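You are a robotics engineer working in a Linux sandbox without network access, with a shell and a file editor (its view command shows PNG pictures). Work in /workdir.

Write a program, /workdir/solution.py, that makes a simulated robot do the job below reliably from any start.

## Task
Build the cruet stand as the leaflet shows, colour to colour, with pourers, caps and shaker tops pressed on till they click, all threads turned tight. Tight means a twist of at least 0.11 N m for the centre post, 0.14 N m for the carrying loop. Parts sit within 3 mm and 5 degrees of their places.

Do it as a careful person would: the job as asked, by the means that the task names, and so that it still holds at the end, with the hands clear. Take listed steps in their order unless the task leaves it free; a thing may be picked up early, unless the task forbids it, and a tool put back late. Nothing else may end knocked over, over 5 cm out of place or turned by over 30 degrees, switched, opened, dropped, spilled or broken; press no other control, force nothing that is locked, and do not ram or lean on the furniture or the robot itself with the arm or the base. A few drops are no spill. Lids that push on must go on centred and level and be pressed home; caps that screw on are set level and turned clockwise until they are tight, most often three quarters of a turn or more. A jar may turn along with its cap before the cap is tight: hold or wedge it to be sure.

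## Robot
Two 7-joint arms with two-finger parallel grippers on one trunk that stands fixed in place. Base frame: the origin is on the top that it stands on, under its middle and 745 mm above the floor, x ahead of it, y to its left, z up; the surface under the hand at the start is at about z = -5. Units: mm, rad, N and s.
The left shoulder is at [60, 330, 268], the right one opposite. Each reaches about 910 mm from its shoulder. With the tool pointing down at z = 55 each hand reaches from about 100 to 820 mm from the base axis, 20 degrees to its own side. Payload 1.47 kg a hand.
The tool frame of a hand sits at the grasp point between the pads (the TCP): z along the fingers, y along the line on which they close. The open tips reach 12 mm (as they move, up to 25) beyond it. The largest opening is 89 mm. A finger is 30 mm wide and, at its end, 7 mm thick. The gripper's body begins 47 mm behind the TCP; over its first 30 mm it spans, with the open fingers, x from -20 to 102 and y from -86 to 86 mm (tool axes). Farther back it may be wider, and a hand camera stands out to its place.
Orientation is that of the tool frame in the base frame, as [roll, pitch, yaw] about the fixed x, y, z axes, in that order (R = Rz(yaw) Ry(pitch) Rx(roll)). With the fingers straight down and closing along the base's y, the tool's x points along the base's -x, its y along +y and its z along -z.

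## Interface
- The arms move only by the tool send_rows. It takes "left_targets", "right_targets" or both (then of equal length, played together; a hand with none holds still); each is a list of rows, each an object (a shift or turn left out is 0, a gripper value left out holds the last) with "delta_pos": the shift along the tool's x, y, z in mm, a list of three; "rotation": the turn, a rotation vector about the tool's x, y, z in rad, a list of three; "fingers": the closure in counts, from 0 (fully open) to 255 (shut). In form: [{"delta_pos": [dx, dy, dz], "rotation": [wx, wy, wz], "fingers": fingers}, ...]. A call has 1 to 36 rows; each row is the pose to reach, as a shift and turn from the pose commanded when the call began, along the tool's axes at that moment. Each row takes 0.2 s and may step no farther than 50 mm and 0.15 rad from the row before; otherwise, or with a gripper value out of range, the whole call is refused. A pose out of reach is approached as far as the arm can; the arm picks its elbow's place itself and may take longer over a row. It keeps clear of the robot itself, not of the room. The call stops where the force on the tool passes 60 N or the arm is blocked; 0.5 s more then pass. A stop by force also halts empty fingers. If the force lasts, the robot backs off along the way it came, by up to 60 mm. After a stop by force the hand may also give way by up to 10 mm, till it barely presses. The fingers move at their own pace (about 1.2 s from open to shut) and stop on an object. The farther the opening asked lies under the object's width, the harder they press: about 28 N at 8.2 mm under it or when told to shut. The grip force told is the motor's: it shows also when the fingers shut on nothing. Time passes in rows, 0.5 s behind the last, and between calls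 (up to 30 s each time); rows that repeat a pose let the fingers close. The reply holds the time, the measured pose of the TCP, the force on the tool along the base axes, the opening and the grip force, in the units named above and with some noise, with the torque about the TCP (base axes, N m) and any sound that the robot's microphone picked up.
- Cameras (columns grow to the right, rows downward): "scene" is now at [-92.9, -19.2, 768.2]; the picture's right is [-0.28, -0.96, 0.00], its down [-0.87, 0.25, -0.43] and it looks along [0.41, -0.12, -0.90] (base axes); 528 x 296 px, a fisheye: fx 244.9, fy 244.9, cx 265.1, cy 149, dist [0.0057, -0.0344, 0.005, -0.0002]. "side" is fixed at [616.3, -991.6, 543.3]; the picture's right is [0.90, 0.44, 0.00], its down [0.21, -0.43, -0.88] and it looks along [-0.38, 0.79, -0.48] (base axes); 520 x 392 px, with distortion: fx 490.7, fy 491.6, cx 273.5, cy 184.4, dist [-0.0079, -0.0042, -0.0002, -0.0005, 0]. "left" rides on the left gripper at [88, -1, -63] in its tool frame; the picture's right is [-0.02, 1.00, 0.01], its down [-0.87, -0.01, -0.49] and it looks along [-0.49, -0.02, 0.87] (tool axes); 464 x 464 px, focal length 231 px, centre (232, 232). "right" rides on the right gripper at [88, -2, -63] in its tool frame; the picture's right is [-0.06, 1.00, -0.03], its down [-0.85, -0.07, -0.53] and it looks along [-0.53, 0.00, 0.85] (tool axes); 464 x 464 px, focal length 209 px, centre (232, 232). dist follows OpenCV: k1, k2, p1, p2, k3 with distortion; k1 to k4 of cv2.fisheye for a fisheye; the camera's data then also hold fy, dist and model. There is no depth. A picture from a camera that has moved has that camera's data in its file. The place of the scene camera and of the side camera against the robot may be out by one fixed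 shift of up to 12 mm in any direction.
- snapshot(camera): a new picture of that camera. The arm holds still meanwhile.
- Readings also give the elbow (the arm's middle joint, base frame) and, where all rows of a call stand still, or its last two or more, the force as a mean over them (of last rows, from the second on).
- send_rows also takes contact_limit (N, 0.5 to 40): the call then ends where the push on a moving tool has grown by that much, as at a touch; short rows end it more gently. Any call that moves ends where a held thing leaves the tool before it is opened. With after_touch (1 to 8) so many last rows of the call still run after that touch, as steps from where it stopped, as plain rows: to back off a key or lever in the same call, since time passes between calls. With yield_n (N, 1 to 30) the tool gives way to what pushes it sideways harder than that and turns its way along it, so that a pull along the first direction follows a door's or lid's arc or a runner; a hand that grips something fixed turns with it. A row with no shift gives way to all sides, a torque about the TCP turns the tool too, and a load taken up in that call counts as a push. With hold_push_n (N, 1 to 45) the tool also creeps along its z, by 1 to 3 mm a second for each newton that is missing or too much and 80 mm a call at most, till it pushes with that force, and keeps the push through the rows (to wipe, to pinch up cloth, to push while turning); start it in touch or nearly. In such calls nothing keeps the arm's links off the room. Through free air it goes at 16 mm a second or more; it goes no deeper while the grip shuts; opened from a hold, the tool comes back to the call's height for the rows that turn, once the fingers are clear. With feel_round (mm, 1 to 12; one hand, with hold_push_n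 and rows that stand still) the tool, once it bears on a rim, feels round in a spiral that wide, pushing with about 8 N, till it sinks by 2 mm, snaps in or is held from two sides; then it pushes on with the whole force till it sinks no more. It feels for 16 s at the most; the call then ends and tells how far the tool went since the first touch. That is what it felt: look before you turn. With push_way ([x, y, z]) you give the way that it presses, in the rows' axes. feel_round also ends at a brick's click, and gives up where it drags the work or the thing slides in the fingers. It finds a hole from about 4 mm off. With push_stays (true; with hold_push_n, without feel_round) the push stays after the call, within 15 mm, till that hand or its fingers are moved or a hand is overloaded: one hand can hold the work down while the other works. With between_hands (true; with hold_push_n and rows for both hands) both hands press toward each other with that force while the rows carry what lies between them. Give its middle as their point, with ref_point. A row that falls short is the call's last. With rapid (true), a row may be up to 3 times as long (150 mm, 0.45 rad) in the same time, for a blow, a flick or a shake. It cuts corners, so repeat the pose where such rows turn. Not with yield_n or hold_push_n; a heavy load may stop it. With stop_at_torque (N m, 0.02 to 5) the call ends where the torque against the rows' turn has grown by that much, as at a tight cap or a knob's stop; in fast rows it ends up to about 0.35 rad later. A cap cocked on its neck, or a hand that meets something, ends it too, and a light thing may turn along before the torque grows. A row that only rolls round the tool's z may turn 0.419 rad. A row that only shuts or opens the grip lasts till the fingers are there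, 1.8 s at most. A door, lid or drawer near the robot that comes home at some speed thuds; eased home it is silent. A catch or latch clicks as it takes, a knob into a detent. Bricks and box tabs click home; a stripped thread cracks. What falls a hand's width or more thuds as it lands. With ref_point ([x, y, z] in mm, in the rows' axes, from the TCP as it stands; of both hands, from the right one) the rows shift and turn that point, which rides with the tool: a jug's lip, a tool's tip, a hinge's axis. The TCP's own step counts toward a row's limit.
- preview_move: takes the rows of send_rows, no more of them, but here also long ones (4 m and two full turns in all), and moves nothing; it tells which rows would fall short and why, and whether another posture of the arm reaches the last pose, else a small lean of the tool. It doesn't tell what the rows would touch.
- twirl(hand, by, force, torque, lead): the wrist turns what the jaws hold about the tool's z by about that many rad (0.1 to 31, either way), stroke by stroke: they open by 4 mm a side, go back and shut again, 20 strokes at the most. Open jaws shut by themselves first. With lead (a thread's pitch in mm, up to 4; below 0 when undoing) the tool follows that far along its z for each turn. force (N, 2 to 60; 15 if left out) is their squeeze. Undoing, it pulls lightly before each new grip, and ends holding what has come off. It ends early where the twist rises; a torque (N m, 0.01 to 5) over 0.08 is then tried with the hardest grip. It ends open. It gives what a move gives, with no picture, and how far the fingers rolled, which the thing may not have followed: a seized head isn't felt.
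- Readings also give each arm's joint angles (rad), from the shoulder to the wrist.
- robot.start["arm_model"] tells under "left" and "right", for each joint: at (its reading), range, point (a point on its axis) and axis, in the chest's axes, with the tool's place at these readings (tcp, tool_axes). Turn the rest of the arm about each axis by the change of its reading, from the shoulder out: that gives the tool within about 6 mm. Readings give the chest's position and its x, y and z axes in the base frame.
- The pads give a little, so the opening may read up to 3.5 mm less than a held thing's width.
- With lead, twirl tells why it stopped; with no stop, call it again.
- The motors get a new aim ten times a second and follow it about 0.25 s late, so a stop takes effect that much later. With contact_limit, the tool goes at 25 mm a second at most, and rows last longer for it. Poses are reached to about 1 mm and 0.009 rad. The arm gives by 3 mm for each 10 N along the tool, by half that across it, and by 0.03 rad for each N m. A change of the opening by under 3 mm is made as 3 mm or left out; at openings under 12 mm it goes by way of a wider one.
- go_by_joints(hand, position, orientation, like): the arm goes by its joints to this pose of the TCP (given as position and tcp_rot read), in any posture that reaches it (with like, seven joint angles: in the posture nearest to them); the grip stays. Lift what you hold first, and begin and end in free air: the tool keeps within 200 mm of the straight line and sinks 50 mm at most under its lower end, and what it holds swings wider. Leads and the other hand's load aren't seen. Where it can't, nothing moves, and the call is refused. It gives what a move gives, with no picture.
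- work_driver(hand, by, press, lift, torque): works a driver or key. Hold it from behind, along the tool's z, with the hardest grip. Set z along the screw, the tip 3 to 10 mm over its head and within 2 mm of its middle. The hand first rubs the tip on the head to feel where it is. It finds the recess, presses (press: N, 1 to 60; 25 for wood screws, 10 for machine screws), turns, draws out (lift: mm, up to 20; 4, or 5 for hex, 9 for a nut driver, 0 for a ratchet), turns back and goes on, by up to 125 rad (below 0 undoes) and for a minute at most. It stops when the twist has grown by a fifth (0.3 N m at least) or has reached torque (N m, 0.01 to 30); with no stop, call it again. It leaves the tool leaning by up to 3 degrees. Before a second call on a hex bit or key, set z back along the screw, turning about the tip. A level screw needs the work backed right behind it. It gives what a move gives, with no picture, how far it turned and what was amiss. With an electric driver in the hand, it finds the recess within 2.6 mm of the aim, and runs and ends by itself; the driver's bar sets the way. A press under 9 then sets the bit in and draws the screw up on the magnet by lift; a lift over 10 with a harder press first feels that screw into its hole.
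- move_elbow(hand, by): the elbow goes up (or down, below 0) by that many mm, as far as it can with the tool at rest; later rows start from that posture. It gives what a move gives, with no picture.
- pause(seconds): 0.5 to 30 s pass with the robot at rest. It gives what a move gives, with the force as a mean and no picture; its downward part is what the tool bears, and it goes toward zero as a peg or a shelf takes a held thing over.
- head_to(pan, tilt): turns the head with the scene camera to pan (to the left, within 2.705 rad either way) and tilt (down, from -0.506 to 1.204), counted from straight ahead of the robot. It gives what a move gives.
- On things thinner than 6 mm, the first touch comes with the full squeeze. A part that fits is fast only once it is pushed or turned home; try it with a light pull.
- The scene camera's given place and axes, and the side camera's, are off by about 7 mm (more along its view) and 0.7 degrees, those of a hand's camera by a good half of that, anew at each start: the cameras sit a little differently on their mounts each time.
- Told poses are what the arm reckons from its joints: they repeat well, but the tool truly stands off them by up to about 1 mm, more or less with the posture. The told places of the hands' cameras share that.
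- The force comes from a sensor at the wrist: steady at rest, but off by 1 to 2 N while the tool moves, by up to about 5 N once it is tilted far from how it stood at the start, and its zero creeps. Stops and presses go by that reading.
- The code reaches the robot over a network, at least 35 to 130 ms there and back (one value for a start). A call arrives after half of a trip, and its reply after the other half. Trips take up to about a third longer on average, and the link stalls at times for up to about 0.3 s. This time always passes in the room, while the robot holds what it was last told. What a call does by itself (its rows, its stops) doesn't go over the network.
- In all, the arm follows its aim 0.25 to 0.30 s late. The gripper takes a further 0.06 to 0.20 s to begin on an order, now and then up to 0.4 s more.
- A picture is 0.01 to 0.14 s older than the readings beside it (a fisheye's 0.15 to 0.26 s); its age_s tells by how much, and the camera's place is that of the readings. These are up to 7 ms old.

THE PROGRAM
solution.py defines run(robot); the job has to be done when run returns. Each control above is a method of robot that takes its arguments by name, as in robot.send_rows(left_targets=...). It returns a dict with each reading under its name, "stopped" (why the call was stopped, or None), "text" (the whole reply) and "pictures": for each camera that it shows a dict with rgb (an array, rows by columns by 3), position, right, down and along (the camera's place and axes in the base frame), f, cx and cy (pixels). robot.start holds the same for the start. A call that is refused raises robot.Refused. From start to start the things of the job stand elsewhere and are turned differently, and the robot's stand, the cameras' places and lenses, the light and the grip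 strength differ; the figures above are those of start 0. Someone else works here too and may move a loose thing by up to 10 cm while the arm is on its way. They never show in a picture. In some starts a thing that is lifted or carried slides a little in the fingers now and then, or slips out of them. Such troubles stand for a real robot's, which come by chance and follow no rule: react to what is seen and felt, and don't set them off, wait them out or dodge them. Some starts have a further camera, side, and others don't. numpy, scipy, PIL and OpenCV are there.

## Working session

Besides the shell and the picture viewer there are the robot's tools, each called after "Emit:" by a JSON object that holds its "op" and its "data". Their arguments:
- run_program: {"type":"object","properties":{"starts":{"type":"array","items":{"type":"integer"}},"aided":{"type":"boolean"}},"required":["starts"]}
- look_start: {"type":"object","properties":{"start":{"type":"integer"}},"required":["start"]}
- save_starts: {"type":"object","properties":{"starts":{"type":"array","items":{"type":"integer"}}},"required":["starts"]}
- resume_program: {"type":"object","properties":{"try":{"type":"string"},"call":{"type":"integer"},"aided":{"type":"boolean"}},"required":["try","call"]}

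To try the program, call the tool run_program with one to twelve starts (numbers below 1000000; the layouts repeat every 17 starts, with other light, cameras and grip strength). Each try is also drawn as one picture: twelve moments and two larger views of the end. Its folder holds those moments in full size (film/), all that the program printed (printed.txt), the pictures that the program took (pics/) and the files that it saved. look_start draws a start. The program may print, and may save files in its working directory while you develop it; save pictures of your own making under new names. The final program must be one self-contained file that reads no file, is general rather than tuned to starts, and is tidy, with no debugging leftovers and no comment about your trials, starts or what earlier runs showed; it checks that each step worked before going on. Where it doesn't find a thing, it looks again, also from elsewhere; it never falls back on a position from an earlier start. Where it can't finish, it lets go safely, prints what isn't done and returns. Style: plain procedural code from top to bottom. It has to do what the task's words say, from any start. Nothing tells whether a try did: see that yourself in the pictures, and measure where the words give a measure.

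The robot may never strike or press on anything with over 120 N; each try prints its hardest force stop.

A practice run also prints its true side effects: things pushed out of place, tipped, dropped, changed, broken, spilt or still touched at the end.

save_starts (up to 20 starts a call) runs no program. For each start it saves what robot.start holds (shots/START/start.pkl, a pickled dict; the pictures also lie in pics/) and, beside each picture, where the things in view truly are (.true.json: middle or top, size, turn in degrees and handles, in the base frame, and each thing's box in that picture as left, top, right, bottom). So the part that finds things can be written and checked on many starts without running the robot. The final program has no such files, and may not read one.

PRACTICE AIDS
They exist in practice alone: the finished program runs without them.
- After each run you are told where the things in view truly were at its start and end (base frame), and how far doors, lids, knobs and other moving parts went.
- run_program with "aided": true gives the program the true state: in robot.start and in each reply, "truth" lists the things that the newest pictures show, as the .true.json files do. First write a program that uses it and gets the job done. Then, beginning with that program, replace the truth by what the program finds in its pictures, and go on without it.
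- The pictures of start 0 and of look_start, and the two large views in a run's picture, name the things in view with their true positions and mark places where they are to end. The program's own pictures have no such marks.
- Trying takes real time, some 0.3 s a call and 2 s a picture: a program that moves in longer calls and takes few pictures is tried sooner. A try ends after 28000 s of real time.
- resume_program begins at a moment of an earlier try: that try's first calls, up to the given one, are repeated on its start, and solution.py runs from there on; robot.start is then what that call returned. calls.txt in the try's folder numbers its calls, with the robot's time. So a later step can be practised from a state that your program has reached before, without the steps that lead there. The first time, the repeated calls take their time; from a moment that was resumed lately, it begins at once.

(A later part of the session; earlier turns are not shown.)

Emit:
{"op": "run_program", "data": {"starts": [203,237,254,271,288,305,208,225]}}

```text
start 203: the program ran to its end; ended at 1528 s after 974 calls; force stops 0; side effects: none; picture: runs/057_start203/film.png
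truly, at the start (base frame, mm): ring plate middle [461.0, 69.0, 20.0], turned 46.0 degrees; wooden sleeve middle [311.0, -376.0, 51.0], turned 161.0 degrees; soy cruet middle [465.0, -487.0, 57.0], turned 105.0 degrees; vinegar cruet middle [315.0, -526.0, 57.0], turned -11.0 degrees; chilli cruet middle [354.0, 260.0, 57.0], turned 112.0 degrees; sesame cruet middle [317.0, 189.0, 57.0], turned 104.0 degrees; pepper shaker middle [440.0, -427.0, 45.0], turned -27.0 degrees; spice shaker middle [380.0, -485.0, 45.0], turned 44.0 degrees; centre post middle [344.0, -9.0, 78.0], turned 82.0 degrees; carrying loop middle [455.0, -220.0, 15.0], turned 63.0 degrees; black spout cap middle [162.0, 257.0, 7.0], turned 117.0 degrees; blue pourer middle [180.0, 51.0, 19.0], turned -96.0 degrees; blue spout cap middle [77.0, -562.0, 7.0], turned 88.0 degrees; red pourer middle [125.0, -522.0, 19.0], turned 140.0 degrees; red spout cap middle [246.0, -390.0, 16.0], turned -106.0 degrees; yellow pourer middle [121.0, 78.0, 11.0], turned 136.0 degrees
truly, at the end (base frame, mm): ring plate middle [280.0, -173.0, 58.0], turned -35.0 degrees; wooden sleeve middle [280.0, -171.0, 109.0], turned 165.0 degrees; soy cruet middle [286.0, -112.0, 69.0], turned -154.0 degrees; vinegar cruet middle [336.0, -148.0, 69.0], turned 78.0 degrees; chilli cruet middle [330.0, -208.0, 69.0], turned 121.0 degrees; sesame cruet middle [274.0, -231.0, 69.0], turned 98.0 degrees; pepper shaker middle [225.0, -197.0, 57.0], turned 52.0 degrees; spice shaker middle [232.0, -137.0, 57.0], turned -159.0 degrees; centre post middle [280.0, -172.0, 90.0], turned 29.0 degrees; carrying loop middle [280.0, -172.0, 182.0], turned -55.0 degrees; black pourer middle [286.0, -112.0, 129.0], turned 103.0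 degrees; black spout cap middle [286.0, -112.0, 142.0], turned -11.0 degrees; blue pourer middle [336.0, -148.0, 129.0], turned -38.0 degrees; blue spout cap middle [336.0, -148.0, 142.0], turned -132.0 degrees; red pourer middle [330.0, -208.0, 129.0], turned -35.0 degrees; red spout cap middle [330.0, -208.0, 142.0], turned 31.0 degrees
The cruet stand is built.

start 237: the program ran to its end; ended at 1757 s after 1117 calls; force stops 0; side effects: none; picture: runs/057_start237/film.png
truly, at the start (base frame, mm): ring plate middle [461.0, 69.0, 20.0], turned 46.0 degrees; wooden sleeve middle [311.0, -376.0, 51.0], turned 161.0 degrees; soy cruet middle [465.0, -487.0, 57.0], turned 105.0 degrees; vinegar cruet middle [315.0, -526.0, 57.0], turned -11.0 degrees; chilli cruet middle [354.0, 260.0, 57.0], turned 112.0 degrees; sesame cruet middle [317.0, 189.0, 57.0], turned 104.0 degrees; pepper shaker middle [440.0, -427.0, 45.0], turned -27.0 degrees; spice shaker middle [380.0, -485.0, 45.0], turned 44.0 degrees; centre post middle [344.0, -9.0, 78.0], turned 82.0 degrees; carrying loop middle [455.0, -220.0, 15.0], turned 63.0 degrees; black spout cap middle [163.0, 230.0, 7.0], turned 114.0 degrees; blue pourer middle [180.0, 51.0, 19.0], turned -108.0 degrees; blue spout cap middle [72.0, -570.0, 7.0], turned 94.0 degrees; red pourer middle [125.0, -522.0, 19.0], turned 138.0 degrees; red spout cap middle [246.0, -390.0, 16.0], turned -127.0 degrees; yellow pourer middle [121.0, 78.0, 11.0], turned 136.0 degrees
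truly, at the end (base frame, mm): ring plate middle [283.0, -169.0, 58.0], turned 84.0 degrees; wooden sleeve middle [282.0, -170.0, 109.0], turned -131.0 degrees; soy cruet middle [288.0, -111.0, 69.0], turned -127.0 degrees; vinegar cruet middle [337.0, -145.0, 69.0], turned 89.0 degrees; chilli cruet middle [331.0, -204.0, 69.0], turned 55.0 degrees; sesame cruet middle [276.0, -230.0, 69.0], turned 35.0 degrees; pepper shaker middle [228.0, -195.0, 57.0], turned 55.0 degrees; spice shaker middle [234.0, -135.0, 57.0], turned -151.0 degrees; centre post middle [282.0, -170.0, 90.0], turned 11.0 degrees; carrying loop middle [282.0, -170.0, 182.0], turned -35.0 degrees; black pourer middle [288.0, -111.0, 129.0], turned 92.0 degrees; black spout cap middle [288.0, -111.0, 142.0], turned 82.0 degrees; blue pourer middle [337.0, -145.0, 129.0], turned 53.0 degrees; blue spout cap middle [337.0, -145.0, 142.0], turned -89.0 degrees; red pourer middle [331.0, -204.0, 129.0], turned -36.0 degrees; red spout cap middle [331.0, -204.0, 142.0], turned 36.0 degrees
The cruet stand is built.

start 254: the program ran to its end; ended at 1613 s after 1006 calls; force stops 0; side effects: none; picture: runs/057_start254/film.png
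truly, at the start (base frame, mm): ring plate middle [461.0, 69.0, 20.0], turned 46.0 degrees; wooden sleeve middle [311.0, -376.0, 51.0], turned 161.0 degrees; soy cruet middle [465.0, -487.0, 57.0], turned 105.0 degrees; vinegar cruet middle [315.0, -526.0, 57.0], turned -11.0 degrees; chilli cruet middle [354.0, 260.0, 57.0], turned 112.0 degrees; sesame cruet middle [317.0, 189.0, 57.0], turned 104.0 degrees; pepper shaker middle [440.0, -427.0, 45.0], turned -27.0 degrees; spice shaker middle [380.0, -485.0, 45.0], turned 44.0 degrees; centre post middle [344.0, -9.0, 78.0], turned 82.0 degrees; carrying loop middle [455.0, -220.0, 15.0], turned 63.0 degrees; black spout cap middle [157.0, 229.0, 7.0], turned 112.0 degrees; blue pourer middle [180.0, 51.0, 19.0], turned -104.0 degrees; blue spout cap middle [52.0, -550.0, 7.0], turned -80.0 degrees; red pourer middle [125.0, -522.0, 19.0], turned 141.0 degrees; red spout cap middle [246.0, -390.0, 16.0], turned -122.0 degrees; yellow pourer middle [121.0, 78.0, 11.0], turned 136.0 degrees
truly, at the end (base frame, mm): ring plate middle [281.0, -170.0, 58.0], turned -35.0 degrees; wooden sleeve middle [281.0, -170.0, 109.0], turned 177.0 degrees; soy cruet middle [286.0, -111.0, 69.0], turned -162.0 degrees; vinegar cruet middle [336.0, -145.0, 69.0], turned 83.0 degrees; chilli cruet middle [330.0, -205.0, 69.0], turned 130.0 degrees; sesame cruet middle [275.0, -229.0, 69.0], turned 99.0 degrees; pepper shaker middle [226.0, -194.0, 57.0], turned 111.0 degrees; spice shaker middle [232.0, -134.0, 57.0], turned 155.0 degrees; centre post middle [280.0, -170.0, 90.0], turned 17.0 degrees; carrying loop middle [280.0, -170.0, 182.0], turned -106.0 degrees; black pourer middle [286.0, -111.0, 129.0], turned 96.0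 degrees; black spout cap middle [286.0, -111.0, 142.0], turned 116.0 degrees; blue pourer middle [336.0, -145.0, 129.0], turned 33.0 degrees; blue spout cap middle [336.0, -145.0, 142.0], turned 98.0 degrees; red pourer middle [330.0, -205.0, 129.0], turned -34.0 degrees; red spout cap middle [330.0, -205.0, 142.0], turned 27.0 degrees
The cruet stand is built.

start 271: the program ran to its end; ended at 1516 s after 987 calls; force stops 0; side effects: none; picture: runs/057_start271/film.png
truly, at the start (base frame, mm): ring plate middle [461.0, 69.0, 20.0], turned 46.0 degrees; wooden sleeve middle [311.0, -376.0, 51.0], turned 161.0 degrees; soy cruet middle [465.0, -487.0, 57.0], turned 105.0 degrees; vinegar cruet middle [315.0, -526.0, 57.0], turned -11.0 degrees; chilli cruet middle [354.0, 260.0, 57.0], turned 112.0 degrees; sesame cruet middle [317.0, 189.0, 57.0], turned 104.0 degrees; pepper shaker middle [440.0, -427.0, 45.0], turned -27.0 degrees; spice shaker middle [380.0, -485.0, 45.0], turned 44.0 degrees; centre post middle [344.0, -9.0, 78.0], turned 82.0 degrees; carrying loop middle [455.0, -220.0, 15.0], turned 63.0 degrees; black spout cap middle [164.0, 231.0, 7.0], turned 107.0 degrees; blue pourer middle [180.0, 51.0, 19.0], turned -103.0 degrees; blue spout cap middle [69.0, -571.0, 7.0], turned 97.0 degrees; red pourer middle [125.0, -522.0, 19.0], turned 141.0 degrees; red spout cap middle [246.0, -390.0, 16.0], turned -120.0 degrees; yellow pourer middle [121.0, 78.0, 11.0], turned 136.0 degrees
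truly, at the end (base frame, mm): ring plate middle [283.0, -170.0, 58.0], turned -37.0 degrees; wooden sleeve middle [283.0, -170.0, 109.0], turned -138.0 degrees; soy cruet middle [290.0, -110.0, 69.0], turned -164.0 degrees; vinegar cruet middle [338.0, -146.0, 69.0], turned 113.0 degrees; chilli cruet middle [331.0, -205.0, 69.0], turned 60.0 degrees; sesame cruet middle [275.0, -230.0, 69.0], turned 126.0 degrees; pepper shaker middle [228.0, -193.0, 57.0], turned 116.0 degrees; spice shaker middle [235.0, -134.0, 57.0], turned 144.0 degrees; centre post middle [283.0, -170.0, 90.0], turned 56.0 degrees; carrying loop middle [283.0, -170.0, 182.0], turned -15.0 degrees; black pourer middle [290.0, -110.0, 129.0], turned 66.0 degrees; black spout cap middle [290.0, -110.0, 142.0], turned 88.0 degrees; blue pourer middle [338.0, -146.0, 129.0], turned 51.0 degrees; blue spout cap middle [338.0, -146.0, 142.0], turned -85.0 degrees; red pourer middle [331.0, -205.0, 129.0], turned -38.0 degrees; red spout cap middle [331.0, -205.0, 142.0], turned 28.0 degrees
The cruet stand is built.

start 288: the program ran to its end; ended at 1624 s after 1023 calls; force stops 0; side effects: none; picture: runs/057_start288/film.png
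truly, at the start (base frame, mm): ring plate middle [461.0, 69.0, 20.0], turned 46.0 degrees; wooden sleeve middle [311.0, -376.0, 51.0], turned 161.0 degrees; soy cruet middle [465.0, -487.0, 57.0], turned 105.0 degrees; vinegar cruet middle [315.0, -526.0, 57.0], turned -11.0 degrees; chilli cruet middle [354.0, 260.0, 57.0], turned 112.0 degrees; sesame cruet middle [317.0, 189.0, 57.0], turned 104.0 degrees; pepper shaker middle [440.0, -427.0, 45.0], turned -27.0 degrees; spice shaker middle [380.0, -485.0, 45.0], turned 44.0 degrees; centre post middle [344.0, -9.0, 78.0], turned 82.0 degrees; carrying loop middle [455.0, -220.0, 15.0], turned 63.0 degrees; black spout cap middle [161.0, 230.0, 7.0], turned 111.0 degrees; blue pourer middle [180.0, 51.0, 19.0], turned -101.0 degrees; blue spout cap middle [81.0, -575.0, 7.0], turned 108.0 degrees; red pourer middle [125.0, -522.0, 19.0], turned 140.0 degrees; red spout cap middle [246.0, -390.0, 16.0], turned -116.0 degrees; yellow pourer middle [121.0, 78.0, 11.0], turned 136.0 degrees
truly, at the end (base frame, mm): ring plate middle [281.0, -168.0, 58.0], turned -36.0 degrees; wooden sleeve middle [281.0, -168.0, 109.0], turned -172.0 degrees; soy cruet middle [287.0, -108.0, 69.0], turned -164.0 degrees; vinegar cruet middle [335.0, -144.0, 69.0], turned 45.0 degrees; chilli cruet middle [329.0, -203.0, 69.0], turned 57.0 degrees; sesame cruet middle [275.0, -229.0, 69.0], turned -34.0 degrees; pepper shaker middle [226.0, -194.0, 57.0], turned 125.0 degrees; spice shaker middle [232.0, -134.0, 57.0], turned 83.0 degrees; centre post middle [281.0, -169.0, 90.0], turned 22.0 degrees; carrying loop middle [281.0, -168.0, 182.0], turned -28.0 degrees; black pourer middle [287.0, -108.0, 129.0], turned -108.0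 degrees; black spout cap middle [287.0, -108.0, 142.0], turned 8.0 degrees; blue pourer middle [335.0, -144.0, 129.0], turned -12.0 degrees; blue spout cap middle [335.0, -144.0, 142.0], turned -27.0 degrees; red pourer middle [329.0, -203.0, 129.0], turned -34.0 degrees; red spout cap middle [329.0, -203.0, 142.0], turned -4.0 degrees
The cruet stand is built.

start 305: the program ran to its end; ended at 1538 s after 974 calls; force stops 0; side effects: none; picture: runs/057_start305/film.png
truly, at the start (base frame, mm): ring plate middle [461.0, 69.0, 20.0], turned 46.0 degrees; wooden sleeve middle [311.0, -376.0, 51.0], turned 161.0 degrees; soy cruet middle [465.0, -487.0, 57.0], turned 105.0 degrees; vinegar cruet middle [315.0, -526.0, 57.0], turned -11.0 degrees; chilli cruet middle [354.0, 260.0, 57.0], turned 112.0 degrees; sesame cruet middle [317.0, 189.0, 57.0], turned 104.0 degrees; pepper shaker middle [440.0, -427.0, 45.0], turned -27.0 degrees; spice shaker middle [380.0, -485.0, 45.0], turned 44.0 degrees; centre post middle [344.0, -9.0, 78.0], turned 82.0 degrees; carrying loop middle [455.0, -220.0, 15.0], turned 63.0 degrees; black spout cap middle [163.0, 229.0, 7.0], turned 115.0 degrees; blue pourer middle [180.0, 51.0, 19.0], turned -105.0 degrees; blue spout cap middle [80.0, -568.0, 7.0], turned 103.0 degrees; red pourer middle [125.0, -522.0, 19.0], turned 138.0 degrees; red spout cap middle [246.0, -390.0, 16.0], turned -123.0 degrees; yellow pourer middle [121.0, 78.0, 11.0], turned 136.0 degrees
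truly, at the end (base frame, mm): ring plate middle [280.0, -171.0, 58.0], turned -35.0 degrees; wooden sleeve middle [280.0, -170.0, 109.0], turned 174.0 degrees; soy cruet middle [287.0, -111.0, 69.0], turned -163.0 degrees; vinegar cruet middle [334.0, -146.0, 69.0], turned 74.0 degrees; chilli cruet middle [328.0, -206.0, 69.0], turned 1.0 degrees; sesame cruet middle [273.0, -230.0, 69.0], turned 84.0 degrees; pepper shaker middle [225.0, -195.0, 57.0], turned 101.0 degrees; spice shaker middle [231.0, -135.0, 57.0], turned 145.0 degrees; centre post middle [280.0, -171.0, 90.0], turned 106.0 degrees; carrying loop middle [280.0, -171.0, 182.0], turned -13.0 degrees; black pourer middle [287.0, -111.0, 129.0], turned 115.0 degrees; black spout cap middle [287.0, -111.0, 142.0], turned 8.0 degrees; blue pourer middle [334.0, -146.0, 129.0], turned -38.0 degrees; blue spout cap middle [334.0, -146.0, 142.0], turned -85.0 degrees; red pourer middle [328.0, -206.0, 129.0], turned -54.0 degrees; red spout cap middle [328.0, -206.0, 142.0], turned 28.0 degrees
The cruet stand is built.

start 208: the program ran to its end; ended at 1516 s after 993 calls; force stops 0; side effects: none; picture: runs/057_start208/film.png
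truly, at the start (base frame, mm): ring plate middle [505.0, 198.0, 13.0], turned -100.0 degrees; wooden sleeve middle [512.0, -247.0, 47.0], turned 76.0 degrees; soy cruet middle [519.0, -426.0, 54.0], turned 120.0 degrees; vinegar cruet middle [370.0, 258.0, 54.0], turned -82.0 degrees; chilli cruet middle [319.0, 117.0, 54.0], turned 40.0 degrees; sesame cruet middle [521.0, -606.0, 54.0], turned -12.0 degrees; pepper shaker middle [520.0, -324.0, 42.0], turned 175.0 degrees; spice shaker middle [445.0, -602.0, 42.0], turned -179.0 degrees; centre post middle [379.0, -24.0, 74.0], turned -117.0 degrees; carrying loop middle [493.0, -126.0, 12.0], turned 34.0 degrees; black pourer middle [133.0, -470.0, 7.0], turned 131.0 degrees; black spout cap middle [95.0, 111.0, 4.0], turned -32.0 degrees; blue pourer middle [146.0, -46.0, 7.0], turned 101.0 degrees; blue spout cap middle [195.0, -578.0, 12.0], turned 101.0 degrees; red pourer middle [205.0, -526.0, 15.0], turned 61.0 degrees; red spout cap middle [88.0, 225.0, 4.0], turned -96.0 degrees
truly, at the end (base frame, mm): ring plate middle [318.0, -156.0, 55.0], turned -152.0 degrees; wooden sleeve middle [318.0, -156.0, 105.0], turned 57.0 degrees; soy cruet middle [320.0, -97.0, 66.0], turned -112.0 degrees; vinegar cruet middle [370.0, -127.0, 66.0], turned -83.0 degrees; chilli cruet middle [370.0, -188.0, 66.0], turned 88.0 degrees; sesame cruet middle [318.0, -216.0, 66.0], turned -106.0 degrees; pepper shaker middle [267.0, -186.0, 54.0], turned 68.0 degrees; spice shaker middle [267.0, -125.0, 54.0], turned 73.0 degrees; centre post middle [318.0, -156.0, 86.0], turned -148.0 degrees; carrying loop middle [318.0, -156.0, 178.0], turned -20.0 degrees; black pourer middle [320.0, -97.0, 125.0], turned 109.0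 degrees; black spout cap middle [320.0, -97.0, 138.0], turned 39.0 degrees; blue pourer middle [370.0, -127.0, 125.0], turned 49.0 degrees; blue spout cap middle [370.0, -127.0, 138.0], turned 53.0 degrees; red pourer middle [370.0, -188.0, 125.0], turned 21.0 degrees; red spout cap middle [370.0, -188.0, 138.0], turned 41.0 degrees
The cruet stand is built.

start 225: the program ran to its end; ended at 1542 s after 1037 calls; force stops 0; side effects: none; picture: runs/057_start225/film.png
truly, at the start (base frame, mm): ring plate middle [505.0, 198.0, 13.0], turned -100.0 degrees; wooden sleeve middle [512.0, -247.0, 47.0], turned 76.0 degrees; soy cruet middle [519.0, -426.0, 54.0], turned 120.0 degrees; vinegar cruet middle [370.0, 258.0, 54.0], turned -82.0 degrees; chilli cruet middle [319.0, 117.0, 54.0], turned 40.0 degrees; sesame cruet middle [521.0, -606.0, 54.0], turned -12.0 degrees; pepper shaker middle [520.0, -324.0, 42.0], turned 175.0 degrees; spice shaker middle [445.0, -602.0, 42.0], turned -179.0 degrees; centre post middle [379.0, -24.0, 74.0], turned -117.0 degrees; carrying loop middle [493.0, -126.0, 12.0], turned 34.0 degrees; black pourer middle [133.0, -470.0, 7.0], turned 131.0 degrees; black spout cap middle [95.0, 111.0, 4.0], turned -32.0 degrees; blue pourer middle [146.0, -46.0, 7.0], turned 101.0 degrees; blue spout cap middle [195.0, -578.0, 12.0], turned 101.0 degrees; red pourer middle [205.0, -526.0, 15.0], turned 61.0 degrees; red spout cap middle [88.0, 225.0, 4.0], turned -96.0 degrees
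truly, at the end (base frame, mm): ring plate middle [320.0, -155.0, 55.0], turned -91.0 degrees; wooden sleeve middle [319.0, -156.0, 105.0], turned 129.0 degrees; soy cruet middle [322.0, -95.0, 66.0], turned 108.0 degrees; vinegar cruet middle [372.0, -127.0, 66.0], turned -65.0 degrees; chilli cruet middle [371.0, -187.0, 66.0], turned 87.0 degrees; sesame cruet middle [319.0, -216.0, 66.0], turned -95.0 degrees; pepper shaker middle [268.0, -185.0, 54.0], turned 23.0 degrees; spice shaker middle [269.0, -124.0, 54.0], turned -151.0 degrees; centre post middle [320.0, -156.0, 86.0], turned -153.0 degrees; carrying loop middle [320.0, -156.0, 178.0], turned -24.0 degrees; black pourer middle [322.0, -95.0, 125.0], turned 99.0 degrees; black spout cap middle [322.0, -95.0, 138.0], turned 39.0 degrees; blue pourer middle [372.0, -127.0, 125.0], turned 42.0 degrees; blue spout cap middle [372.0, -127.0, 138.0], turned 54.0 degrees; red pourer middle [371.0, -187.0, 125.0], turned 18.0 degrees; red spout cap middle [371.0, -187.0, 138.0], turned 21.0 degrees
The cruet stand is built.
```

```bash
cd /workdir; cp -r dev /tmp/dev_bak_057; ls dev; ls runs | tail -20
```

```text
bases.pkl
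build.sh
c1.py
c2.py
c3.py
c4.py
c5.py
c6.py
c7.py
c8.py
c9.py
cr.py
d1.py
d10.py
d11.py
d12.py
d13.py
d14.py
d15.py
d16.py
d17.py
d18.py
d19.py
d2.py
d20.py
d21.py
d3.py
d30.py
d31.py
d32.py
d4.py
d5.py
d6.py
d7.py
d8.py
d9.py
devlog.py
devres.py
ds.py
e1.py
e10.py
e11.py
e12.py
e13.py
e14.py
e15.py
e16.py
e17.py
e18.py
e2.py
e3.py
e4.py
e5.py
e6.py
e7.py
e8.py
e9.py
ed.py
explib.py
fin.py
final.sh
g1.py
g2.py
g3.py
g4.py
g5.py
h1.py
h10.py
h2.py
h3.py
h4.py
h5.py
h6.py
h7.py
h8.py
h9.py
k1.py
k10.py
k2.py
k3.py
k4.py
k5.py
k6.py
k7.py
k8.py
k9.py
kin.py
l1.py
lg
lq
ls1
ls2
mont.py
names.py
ob.py
off.py
ov.py
p1_head.py
p2_arm.py
p3_eye.py
p4_shape.py
p5_parts.py
p6_survey.py
p7_grip.py
p8_job.py
p9_run.py
r1.py
r2.py
res.sh
s1.py
s2.py
s3.py
s4.py
s5.py
sv.py
t1.py
t2.py
t3.py
t4.py
t5.py
t6.py
truth.py
v1.py
vis.py
w1.py
w2.py
w3.py
x.py
053_start220
053_start225
053_start237
053_start254
055_start203
055_start208
055_start220
055_start225
055_start237
055_start254
055_start271
055_start288
057_start203
057_start208
057_start225
057_start237
057_start254
057_start271
057_start288
057_start305
```

```bash
cd /workdir/dev; cat final.sh build.sh; wc -l p*.py; ./ls2 $(cd ../runs; ls -d 057_*) | head -150
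```

```text
#!/bin/bash
# final.sh: the program without its DEV lines -> ../solution.py
cd /workdir/dev
(cat p1_head.py p[2-8]_*.py; printf '\n\n'; cat p9_run.py) | grep -v '# DEV$' | python -c "
import sys,re
sys.stdout.write(re.sub(r'\n{4,}','\n\n\n',sys.stdin.read()))" > ../solution.py
python names.py ../solution.py; python -m py_compile ../solution.py; wc -l ../solution.py; grep -n "log(\|DEV\|note" ../solution.py
#!/bin/bash
# build.sh [last part]: concatenates the parts into ../solution.py
cd /workdir/dev
cat p1_head.py devlog.py p[2-8]_*.py > ../solution.py
printf '\n\n' >> ../solution.py
cat ${1:-p9_run.py} >> ../solution.py
python names.py ../solution.py
    44 p1_head.py
   377 p2_arm.py
    78 p3_eye.py
   111 p4_shape.py
   264 p5_parts.py
   235 p6_survey.py
   415 p7_grip.py
   350 p8_job.py
   115 p9_run.py
  1989 total
# 057_start203
331 loop 0: M0.62 <R,-68,0.0,1.5,2.5,3.7> S0.57 H-1.5/0.57 H1.0/0.59 {stud 8.0} p6 TQ t.13 t.16 t.19 t.28 I0.51 [0.56 0.05 0.16]
594 green shaker 0: M0.52 <R,-20,0.0,0.0,0.5,1.3> S0.53
631 green shaker 1: M0.55 <L,-20,0.0,0.0,0.2,6.5> S0.49 H-1.5/0.57 H-1.5/0.46 p-2 I0.48 [0.47 0.36 -0.96]
839 black pourer 0: M0.42 REFUSED
860 black pourer 1: M0.4 <R,-45,-1.6,7.2,17.7,23.5> S0.25
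903 black pourer 2: M0.59 <R,-45,0.0,0.0,1.7,2.7> S0.54 H2.0/0.44 H0.5/0.48 p1 *snap I0.52 [-0.86 0.09 -0.79]
1130 yellow cap 0: M0.69 <R,-45,0.0,1.5,3.0,4.1> S0.73 {grip failed 31.2 6.59}
1156 yellow cap 1: M0.63 <R,-45,0.0,6.5,8.1,9.1> S0.73 {grip failed 31.2 7.39}
1180 yellow cap 2: M0.66 <R,75,-0.4,3.5,6.1,7.5> S0.57
1215 yellow cap 3: M0.65 <R,-45,0.0,0.6,2.0,3.0> S0.71 H-1.5/0.51 H-0.5/0.69 *snap p-0 I0.62 [0.07 0.95 -0.1 ]
1386 green top 0: M0.65 <R,-15,0.0,1.4,1.7,3.3> S0.61
1426 green top 1: M0.66 <L,-20,0.0,1.8,2.0,5.5> S0.53 H-0.5/0.67 H0.0/0.6 p1 *snap I0.73 [-0.23 -0.25 -0.69]
1479 review: I0.6 [0.33 -0.06 0.19] I0.55 [0.87 -0.2 -0.58] I0.76 [0.56 -0.29 0.55] I0.63 [0.12 -0.74 0.72] I0.56 [0.09 0.23 -0.2 ] I0.74 [-0.01 0.36 -0.15]
# 057_start208
118 post 0: M0.54 <R,0,0.0,0.0,0.5,0.8> S0.43 H-1.0/0.43 H-3.5/0.54 p4 TQ t.06 t.06 t.08 t.09 t.09 t.12 t.12 t.24 t.16 I0.42 [-0.05 0.04 -0.26]
330 loop 0: M0.68 <R,-52,0.0,0.0,1.2,2.1> S0.48 H0.0/0.61 H0.0/0.49 {stud 7.4} p6 TQ t.11 t.11 t.21 t.25 I0.49 [-0.03 0.03 -0.5 ]
593 green shaker 0: M0.59 <L,-30,0.0,0.3,1.5,5.5> S0.57 H-0.5/0.46 REFUSED REFUSED REFUSED REFUSED REFUSED
647 green shaker 1: M0.51 <L,-20,0.0,0.0,0.4,3.2> S0.55 H-2.0/0.46 H-2.0/0.52 p-2 I0.54 [0.01 -0.24 -1.78]
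1262 red cap 0: REFUSED REFUSED NOROUTE NOROUTE NOROUTE M0.69 <L,-45,0.0,4.6,6.7,7.9> S0.76 H2.0/0.66 H-0.5/0.75 p1 PRESS *snap I0.59 [0.19 -0.43 -2.61]
1469 review: I0.66 [-1.6 0.56 -0.71] I0.67 [-2.98 0.19 -1.06] I0.75 [-0.62 -0.12 0.28] I0.56 [0.71 1.11 -1.06] I0.61 [-0.26 -0.19 -0.09] I0.64 [0.07 0.5 -0.44]
# 057_start225
119 post 0: M0.58 <R,0,0.0,0.0,0.5,0.8> S0.42 H-2.0/0.45 H-4.0/0.46 p3 TQ t.02 t.04 t.05 t.04 t.04 t.03 t.09 t.12 t.1 t.13 t.17 t.14 t.08 t.06 I0.45 [-0.03 -0.03 -0.03]
252 post 1: TQ t.09 t.09 t.09 t.11 t.16 t.22 I0.41 [-0.04 -0.06 -0.12]
368 loop 0: M0.62 <R,-60,0.0,0.0,1.1,2.1> S0.6 H-4.0/0.52 H-1.0/0.54 {stud 5.1} p6 p4 TQ t.1 t.12 t.17 t.2 t.25 I0.45 [-0.49 -0.3 -0.71]
1300 red cap 0: NOROUTE M0.73 <L,60,0.0,3.8,9.9,12.5> S0.74 H-0.5/0.72 H-2.0/0.63 p1 *snap I0.59 [-1.01 -1.06 -1.51]
1494 review: I0.69 [1.1 -0.34 0.01] I0.6 [0.78 -0.22 0.31] I0.74 [0.2 -0.7 -0.01] I0.56 [1.1 -0.14 0.61] I0.61 [0.23 0.13 -0.35] I0.66 [2.12 -3.56 -0.29]
# 057_start237
121 post 0: M0.58 <R,0,0.0,0.0,0.4,0.9> S0.49 H1.0/0.45 H-1.0/0.55 p3 TQ t.03 t.11 t.1 t.11 t.13 t.15 t.17 t.21 t.19 I0.46 [0.25 -0.04 0.03]
339 loop 0: M0.66 <R,-68,0.0,1.5,2.5,3.6> S0.57 H-1.5/0.51 H0.5/0.62 {stud 7.8} p6 TQ t.1 t.11 t.13 t.19 t.2 t.23 t.29 I0.45 [-0.43 0.77 0.84]
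599 green shaker 0: M0.61 <R,-20,0.0,0.0,0.2,1.1> S0.56
635 green shaker 1: M0.53 <L,-20,0.0,0.0,0.2,5.9> S0.52 H6.5/0.33 H1.0/0.25 p19 p19 p19 p19 p19 p19
735 green shaker 2: M0.52 <L,-20,0.0,0.0,0.4,6.3> S0.53 H-1.0/0.56 H-1.0/0.52 p-1 I0.51 [0.6 -1.45 -1.51]
958 black pourer 0: M0.13 A M0.07 A M0.18 A M0.02 A M0.4 <R,-35,-1.6,5.6,17.6,21.0> S0.28 REFUSED REFUSED REFUSED REFUSED REFUSED
1064 black pourer 1: M0.58 <R,100,1.6,5.4,10.4,11.5> S0.42
1108 black pourer 2: M0.52 <L,-45,0.0,0.0,1.5,2.8> S0.54 H-3.0/0.49 H0.0/0.37 p2 *snap I0.51 [0.57 -0.5 -0.41]
1616 green top 0: M0.71 <R,-15,0.0,0.6,0.9,3.3> S0.62
1657 green top 1: M0.69 <L,-15,0.0,0.6,0.8,5.8> S0.55 H-1.0/0.73 H-0.5/0.65 p1 *snap I0.69 [-0.49 0.15 -0.04]
1708 review: I0.73 [0.12 -0.55 -0.33] I0.57 [-3.59 -1.51 -0.15] I0.8 [0.37 0.62 0.35] I0.68 [0.8 -0. 0.08] I0.73 [0.13 -0.43 -0.04] I0.74 [-0.13 -0.51 -0.08]
# 057_start254
337 loop 0: M0.63 <R,-68,0.0,1.5,2.5,3.7> S0.57 H-2.5/0.56 H-0.5/0.47 {stud 7.4} p6 TQ t.12 t.11 t.27 t.32 I0.49 [-0.51 -0.17 -0.88]
598 green shaker 0: M0.58 <R,-20,0.0,0.0,0.4,1.3> S0.51
637 green shaker 1: M0.54 <L,-30,0.0,0.3,0.6,6.3> S0.52 H-1.5/0.41 H0.5/0.43 p-1 I0.5 [0.09 0.5 -1.35]
863 black pourer 0: M0.38 <R,-45,-1.6,5.4,16.0,19.7> S0.27 REFUSED REFUSED REFUSED REFUSED REFUSED
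917 black pourer 1: M0.5 <R,-20,-1.6,0.5,6.4,7.2> S0.61
959 black pourer 2: M0.42 <L,-45,0.0,0.0,0.9,1.7> S0.48 H-0.5/0.51 H-1.0/0.41 p1 *snap I0.48 [0.15 -0.56 -0.15]
1462 green top 0: M0.64 <R,-15,0.0,1.4,1.7,3.3> S0.53
1506 green top 1: M0.71 <L,-20,0.0,1.8,2.0,5.4> S0.57 H-0.5/0.69 H1.0/0.59 p1 *snap I0.7 [0.5 0.38 -0.3 ]
1562 review: I0.65 [0.23 -0.06 0.03] I0.59 [1.11 -0.18 0.35] I0.76 [0.23 -0.16 -0.06] I0.62 [0.63 -0.44 -0.24] I0.7 [0.63 -0.16 -0.71] I0.72 [0.05 0. -0.45]
# 057_start271
317 loop 0: M0.66 <R,-68,0.0,1.5,2.5,3.5> S0.58 H-2.0/0.57 H0.0/0.5 {stud 7.7} p6 TQ t.07 t.18 t.22 t.27 I0.47 [0.34 -0.02 -0.06]
573 green shaker 0: M0.54 <R,-20,0.0,0.0,0.7,1.6> S0.55
612 green shaker 1: M0.59 <L,-30,0.0,0.3,0.6,6.0> S0.5 H-1.0/0.48 H0.5/0.5 p-1 I0.52 [0.67 -0.19 -1.22]
660 black cruet 0: M0.56 <R,-20,0.0,0.0,0.2,0.5> S0.58 H1.5/0.56 H0.0/0.53 p3 p3 p3 p4 p4 p3 I0.49 [-2.14 0.58 0.98]
735 yellow cruet 0: M0.5 <L,-20,0.0,0.0,0.4,2.8> S0.5 H0.5/0.53 H2.0/0.42 p41 p39 p42 p41 p41 p41
821 yellow cruet 1: M0.55 <R,-30,0.0,0.3,0.7,1.0> S0.46 H-0.5/0.48 H0.5/0.58 p1 I0.52 [-0.46 -0.31 -2.22]
936 black pourer 0: M0.45 <R,-45,-1.6,2.3,13.8,18.3> S0.33
990 black pourer 1: M0.52 <L,-45,0.0,0.0,1.5,2.6> S0.54 H-2.5/0.51 H-0.5/0.39 p1 *snap I0.5 [1.64 -0.37 -0.48]
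1391 green top 0: M0.71 <R,-15,0.0,0.6,0.9,3.3> S0.63
1429 green top 1: M0.75 <L,-20,0.0,1.8,2.0,5.3> S0.59 H-1.0/0.72 H-1.0/0.62 p1 *snap I0.62 [-0.94 0.46 -0.33]
1474 review: I0.7 [-0.55 0.13 -1.08] I0.64 [0.32 -0.22 -0.5 ] I0.78 [-0.79 0.59 1.02] I0.65 [0.11 -0.3 0.37] I0.66 [0.47 0.11 -0.41] I0.71 [-0.3 0.16 -0.74]
# 057_start288
118 post 0: M0.49 <R,0,0.0,0.0,0.4,0.9> S0.45 H0.0/0.45 H-1.5/0.46 p3 TQ t.08 t.11 t.1 t.18 t.19 t.16 t.15 t.12 t.17 t.25 I0.4 [0.25 0.07 0.09]
617 green shaker 0: M0.48 <R,-20,0.0,0.0,0.7,1.6> S0.5
656 green shaker 1: M0.51 <L,-30,0.0,0.3,0.6,6.5> S0.51 H-1.0/0.36 H0.0/0.47 p-1 I0.48 [0.51 0.1 -1.15]
889 black pourer 0: M0.39 REFUSED
910 black pourer 1: M0.43 <R,-100,1.6,5.9,13.6,14.6> S0.4
961 black pourer 2: M0.49 <R,-45,0.0,0.2,3.2,4.3> S0.55 H-1.5/0.43 H0.5/0.43 p2 PRESS *snap I0.48 [-0.41 1.51 -0.6 ]
1482 green top 0: M0.69 <R,-15,0.0,1.4,1.7,3.5> S0.63
1526 green top 1: M0.71 <L,-20,0.0,1.8,2.0,5.5> S0.55 H-0.5/0.65 H-0.5/0.72 p1 *snap I0.68 [1.44 0. -0.11]
1576 review: I0.66 [0.05 0.29 0.02] I0.6 [-1.1 -0.61 -0.27] I0.79 [-0.54 -0.38 0.6 ] I0.61 [-0.94 0.12 0.76] I0.58 [-1.06 1.49 -0.48] I0.73 [-0.29 0.37 0.71]
# 057_start305
584 green shaker 0: M0.49 <R,-20,0.0,0.0,0.7,1.5> S0.55
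623 green shaker 1: M0.54 <L,-30,0.0,0.3,0.6,6.5> S0.54 H-1.0/0.4 H-1.5/0.42 p-1 I0.46 [-0.04 -0.5 -0.48]
833 black pourer 0: M0.05 A A A A M0.4 <R,-35,-1.6,7.2,19.5,22.8> S0.33 REFUSED REFUSED REFUSED REFUSED REFUSED
906 black pourer 1: M0.52 <R,100,1.6,4.4,9.7,10.9> S0.5
949 black pourer 2: M0.5 <L,-45,0.0,0.0,1.4,2.5> S0.59 H-1.5/0.55 H-0.5/0.41 *snap p-0 I0.54 [-0.88 -1.37 0.05]
1118 black cap 0: M0.7 <R,-113,-0.4,5.4,9.1,11.0> S0.59
1154 black cap 1: M0.59 <L,-45,0.0,0.6,1.8,3.5> S0.65 H1.0/0.46 H-1.0/0.54 p1 *snap I0.59 [-0.02 0.82 -0.13]
1398 green top 0: M0.61 <R,-15,0.0,0.6,1.0,3.0> S0.55
1439 green top 1: M0.74 <L,-20,0.0,1.8,2.0,5.5> S0.53 H-1.0/0.71 H-0.5/0.64 p1 *snap I0.66 [-0.95 0.42 0.6 ]
1489 review: I0.64 [-0.24 0.04 0.31] I0.63 [1.35 0.11 0.16] I0.67 [0.01 1.11 0.98] I0.61 [0.96 0.45 0.29] I0.59 [-1.15 -0.27 -1.36] I0.61 [-0.07 -0.67 -1.26]
```

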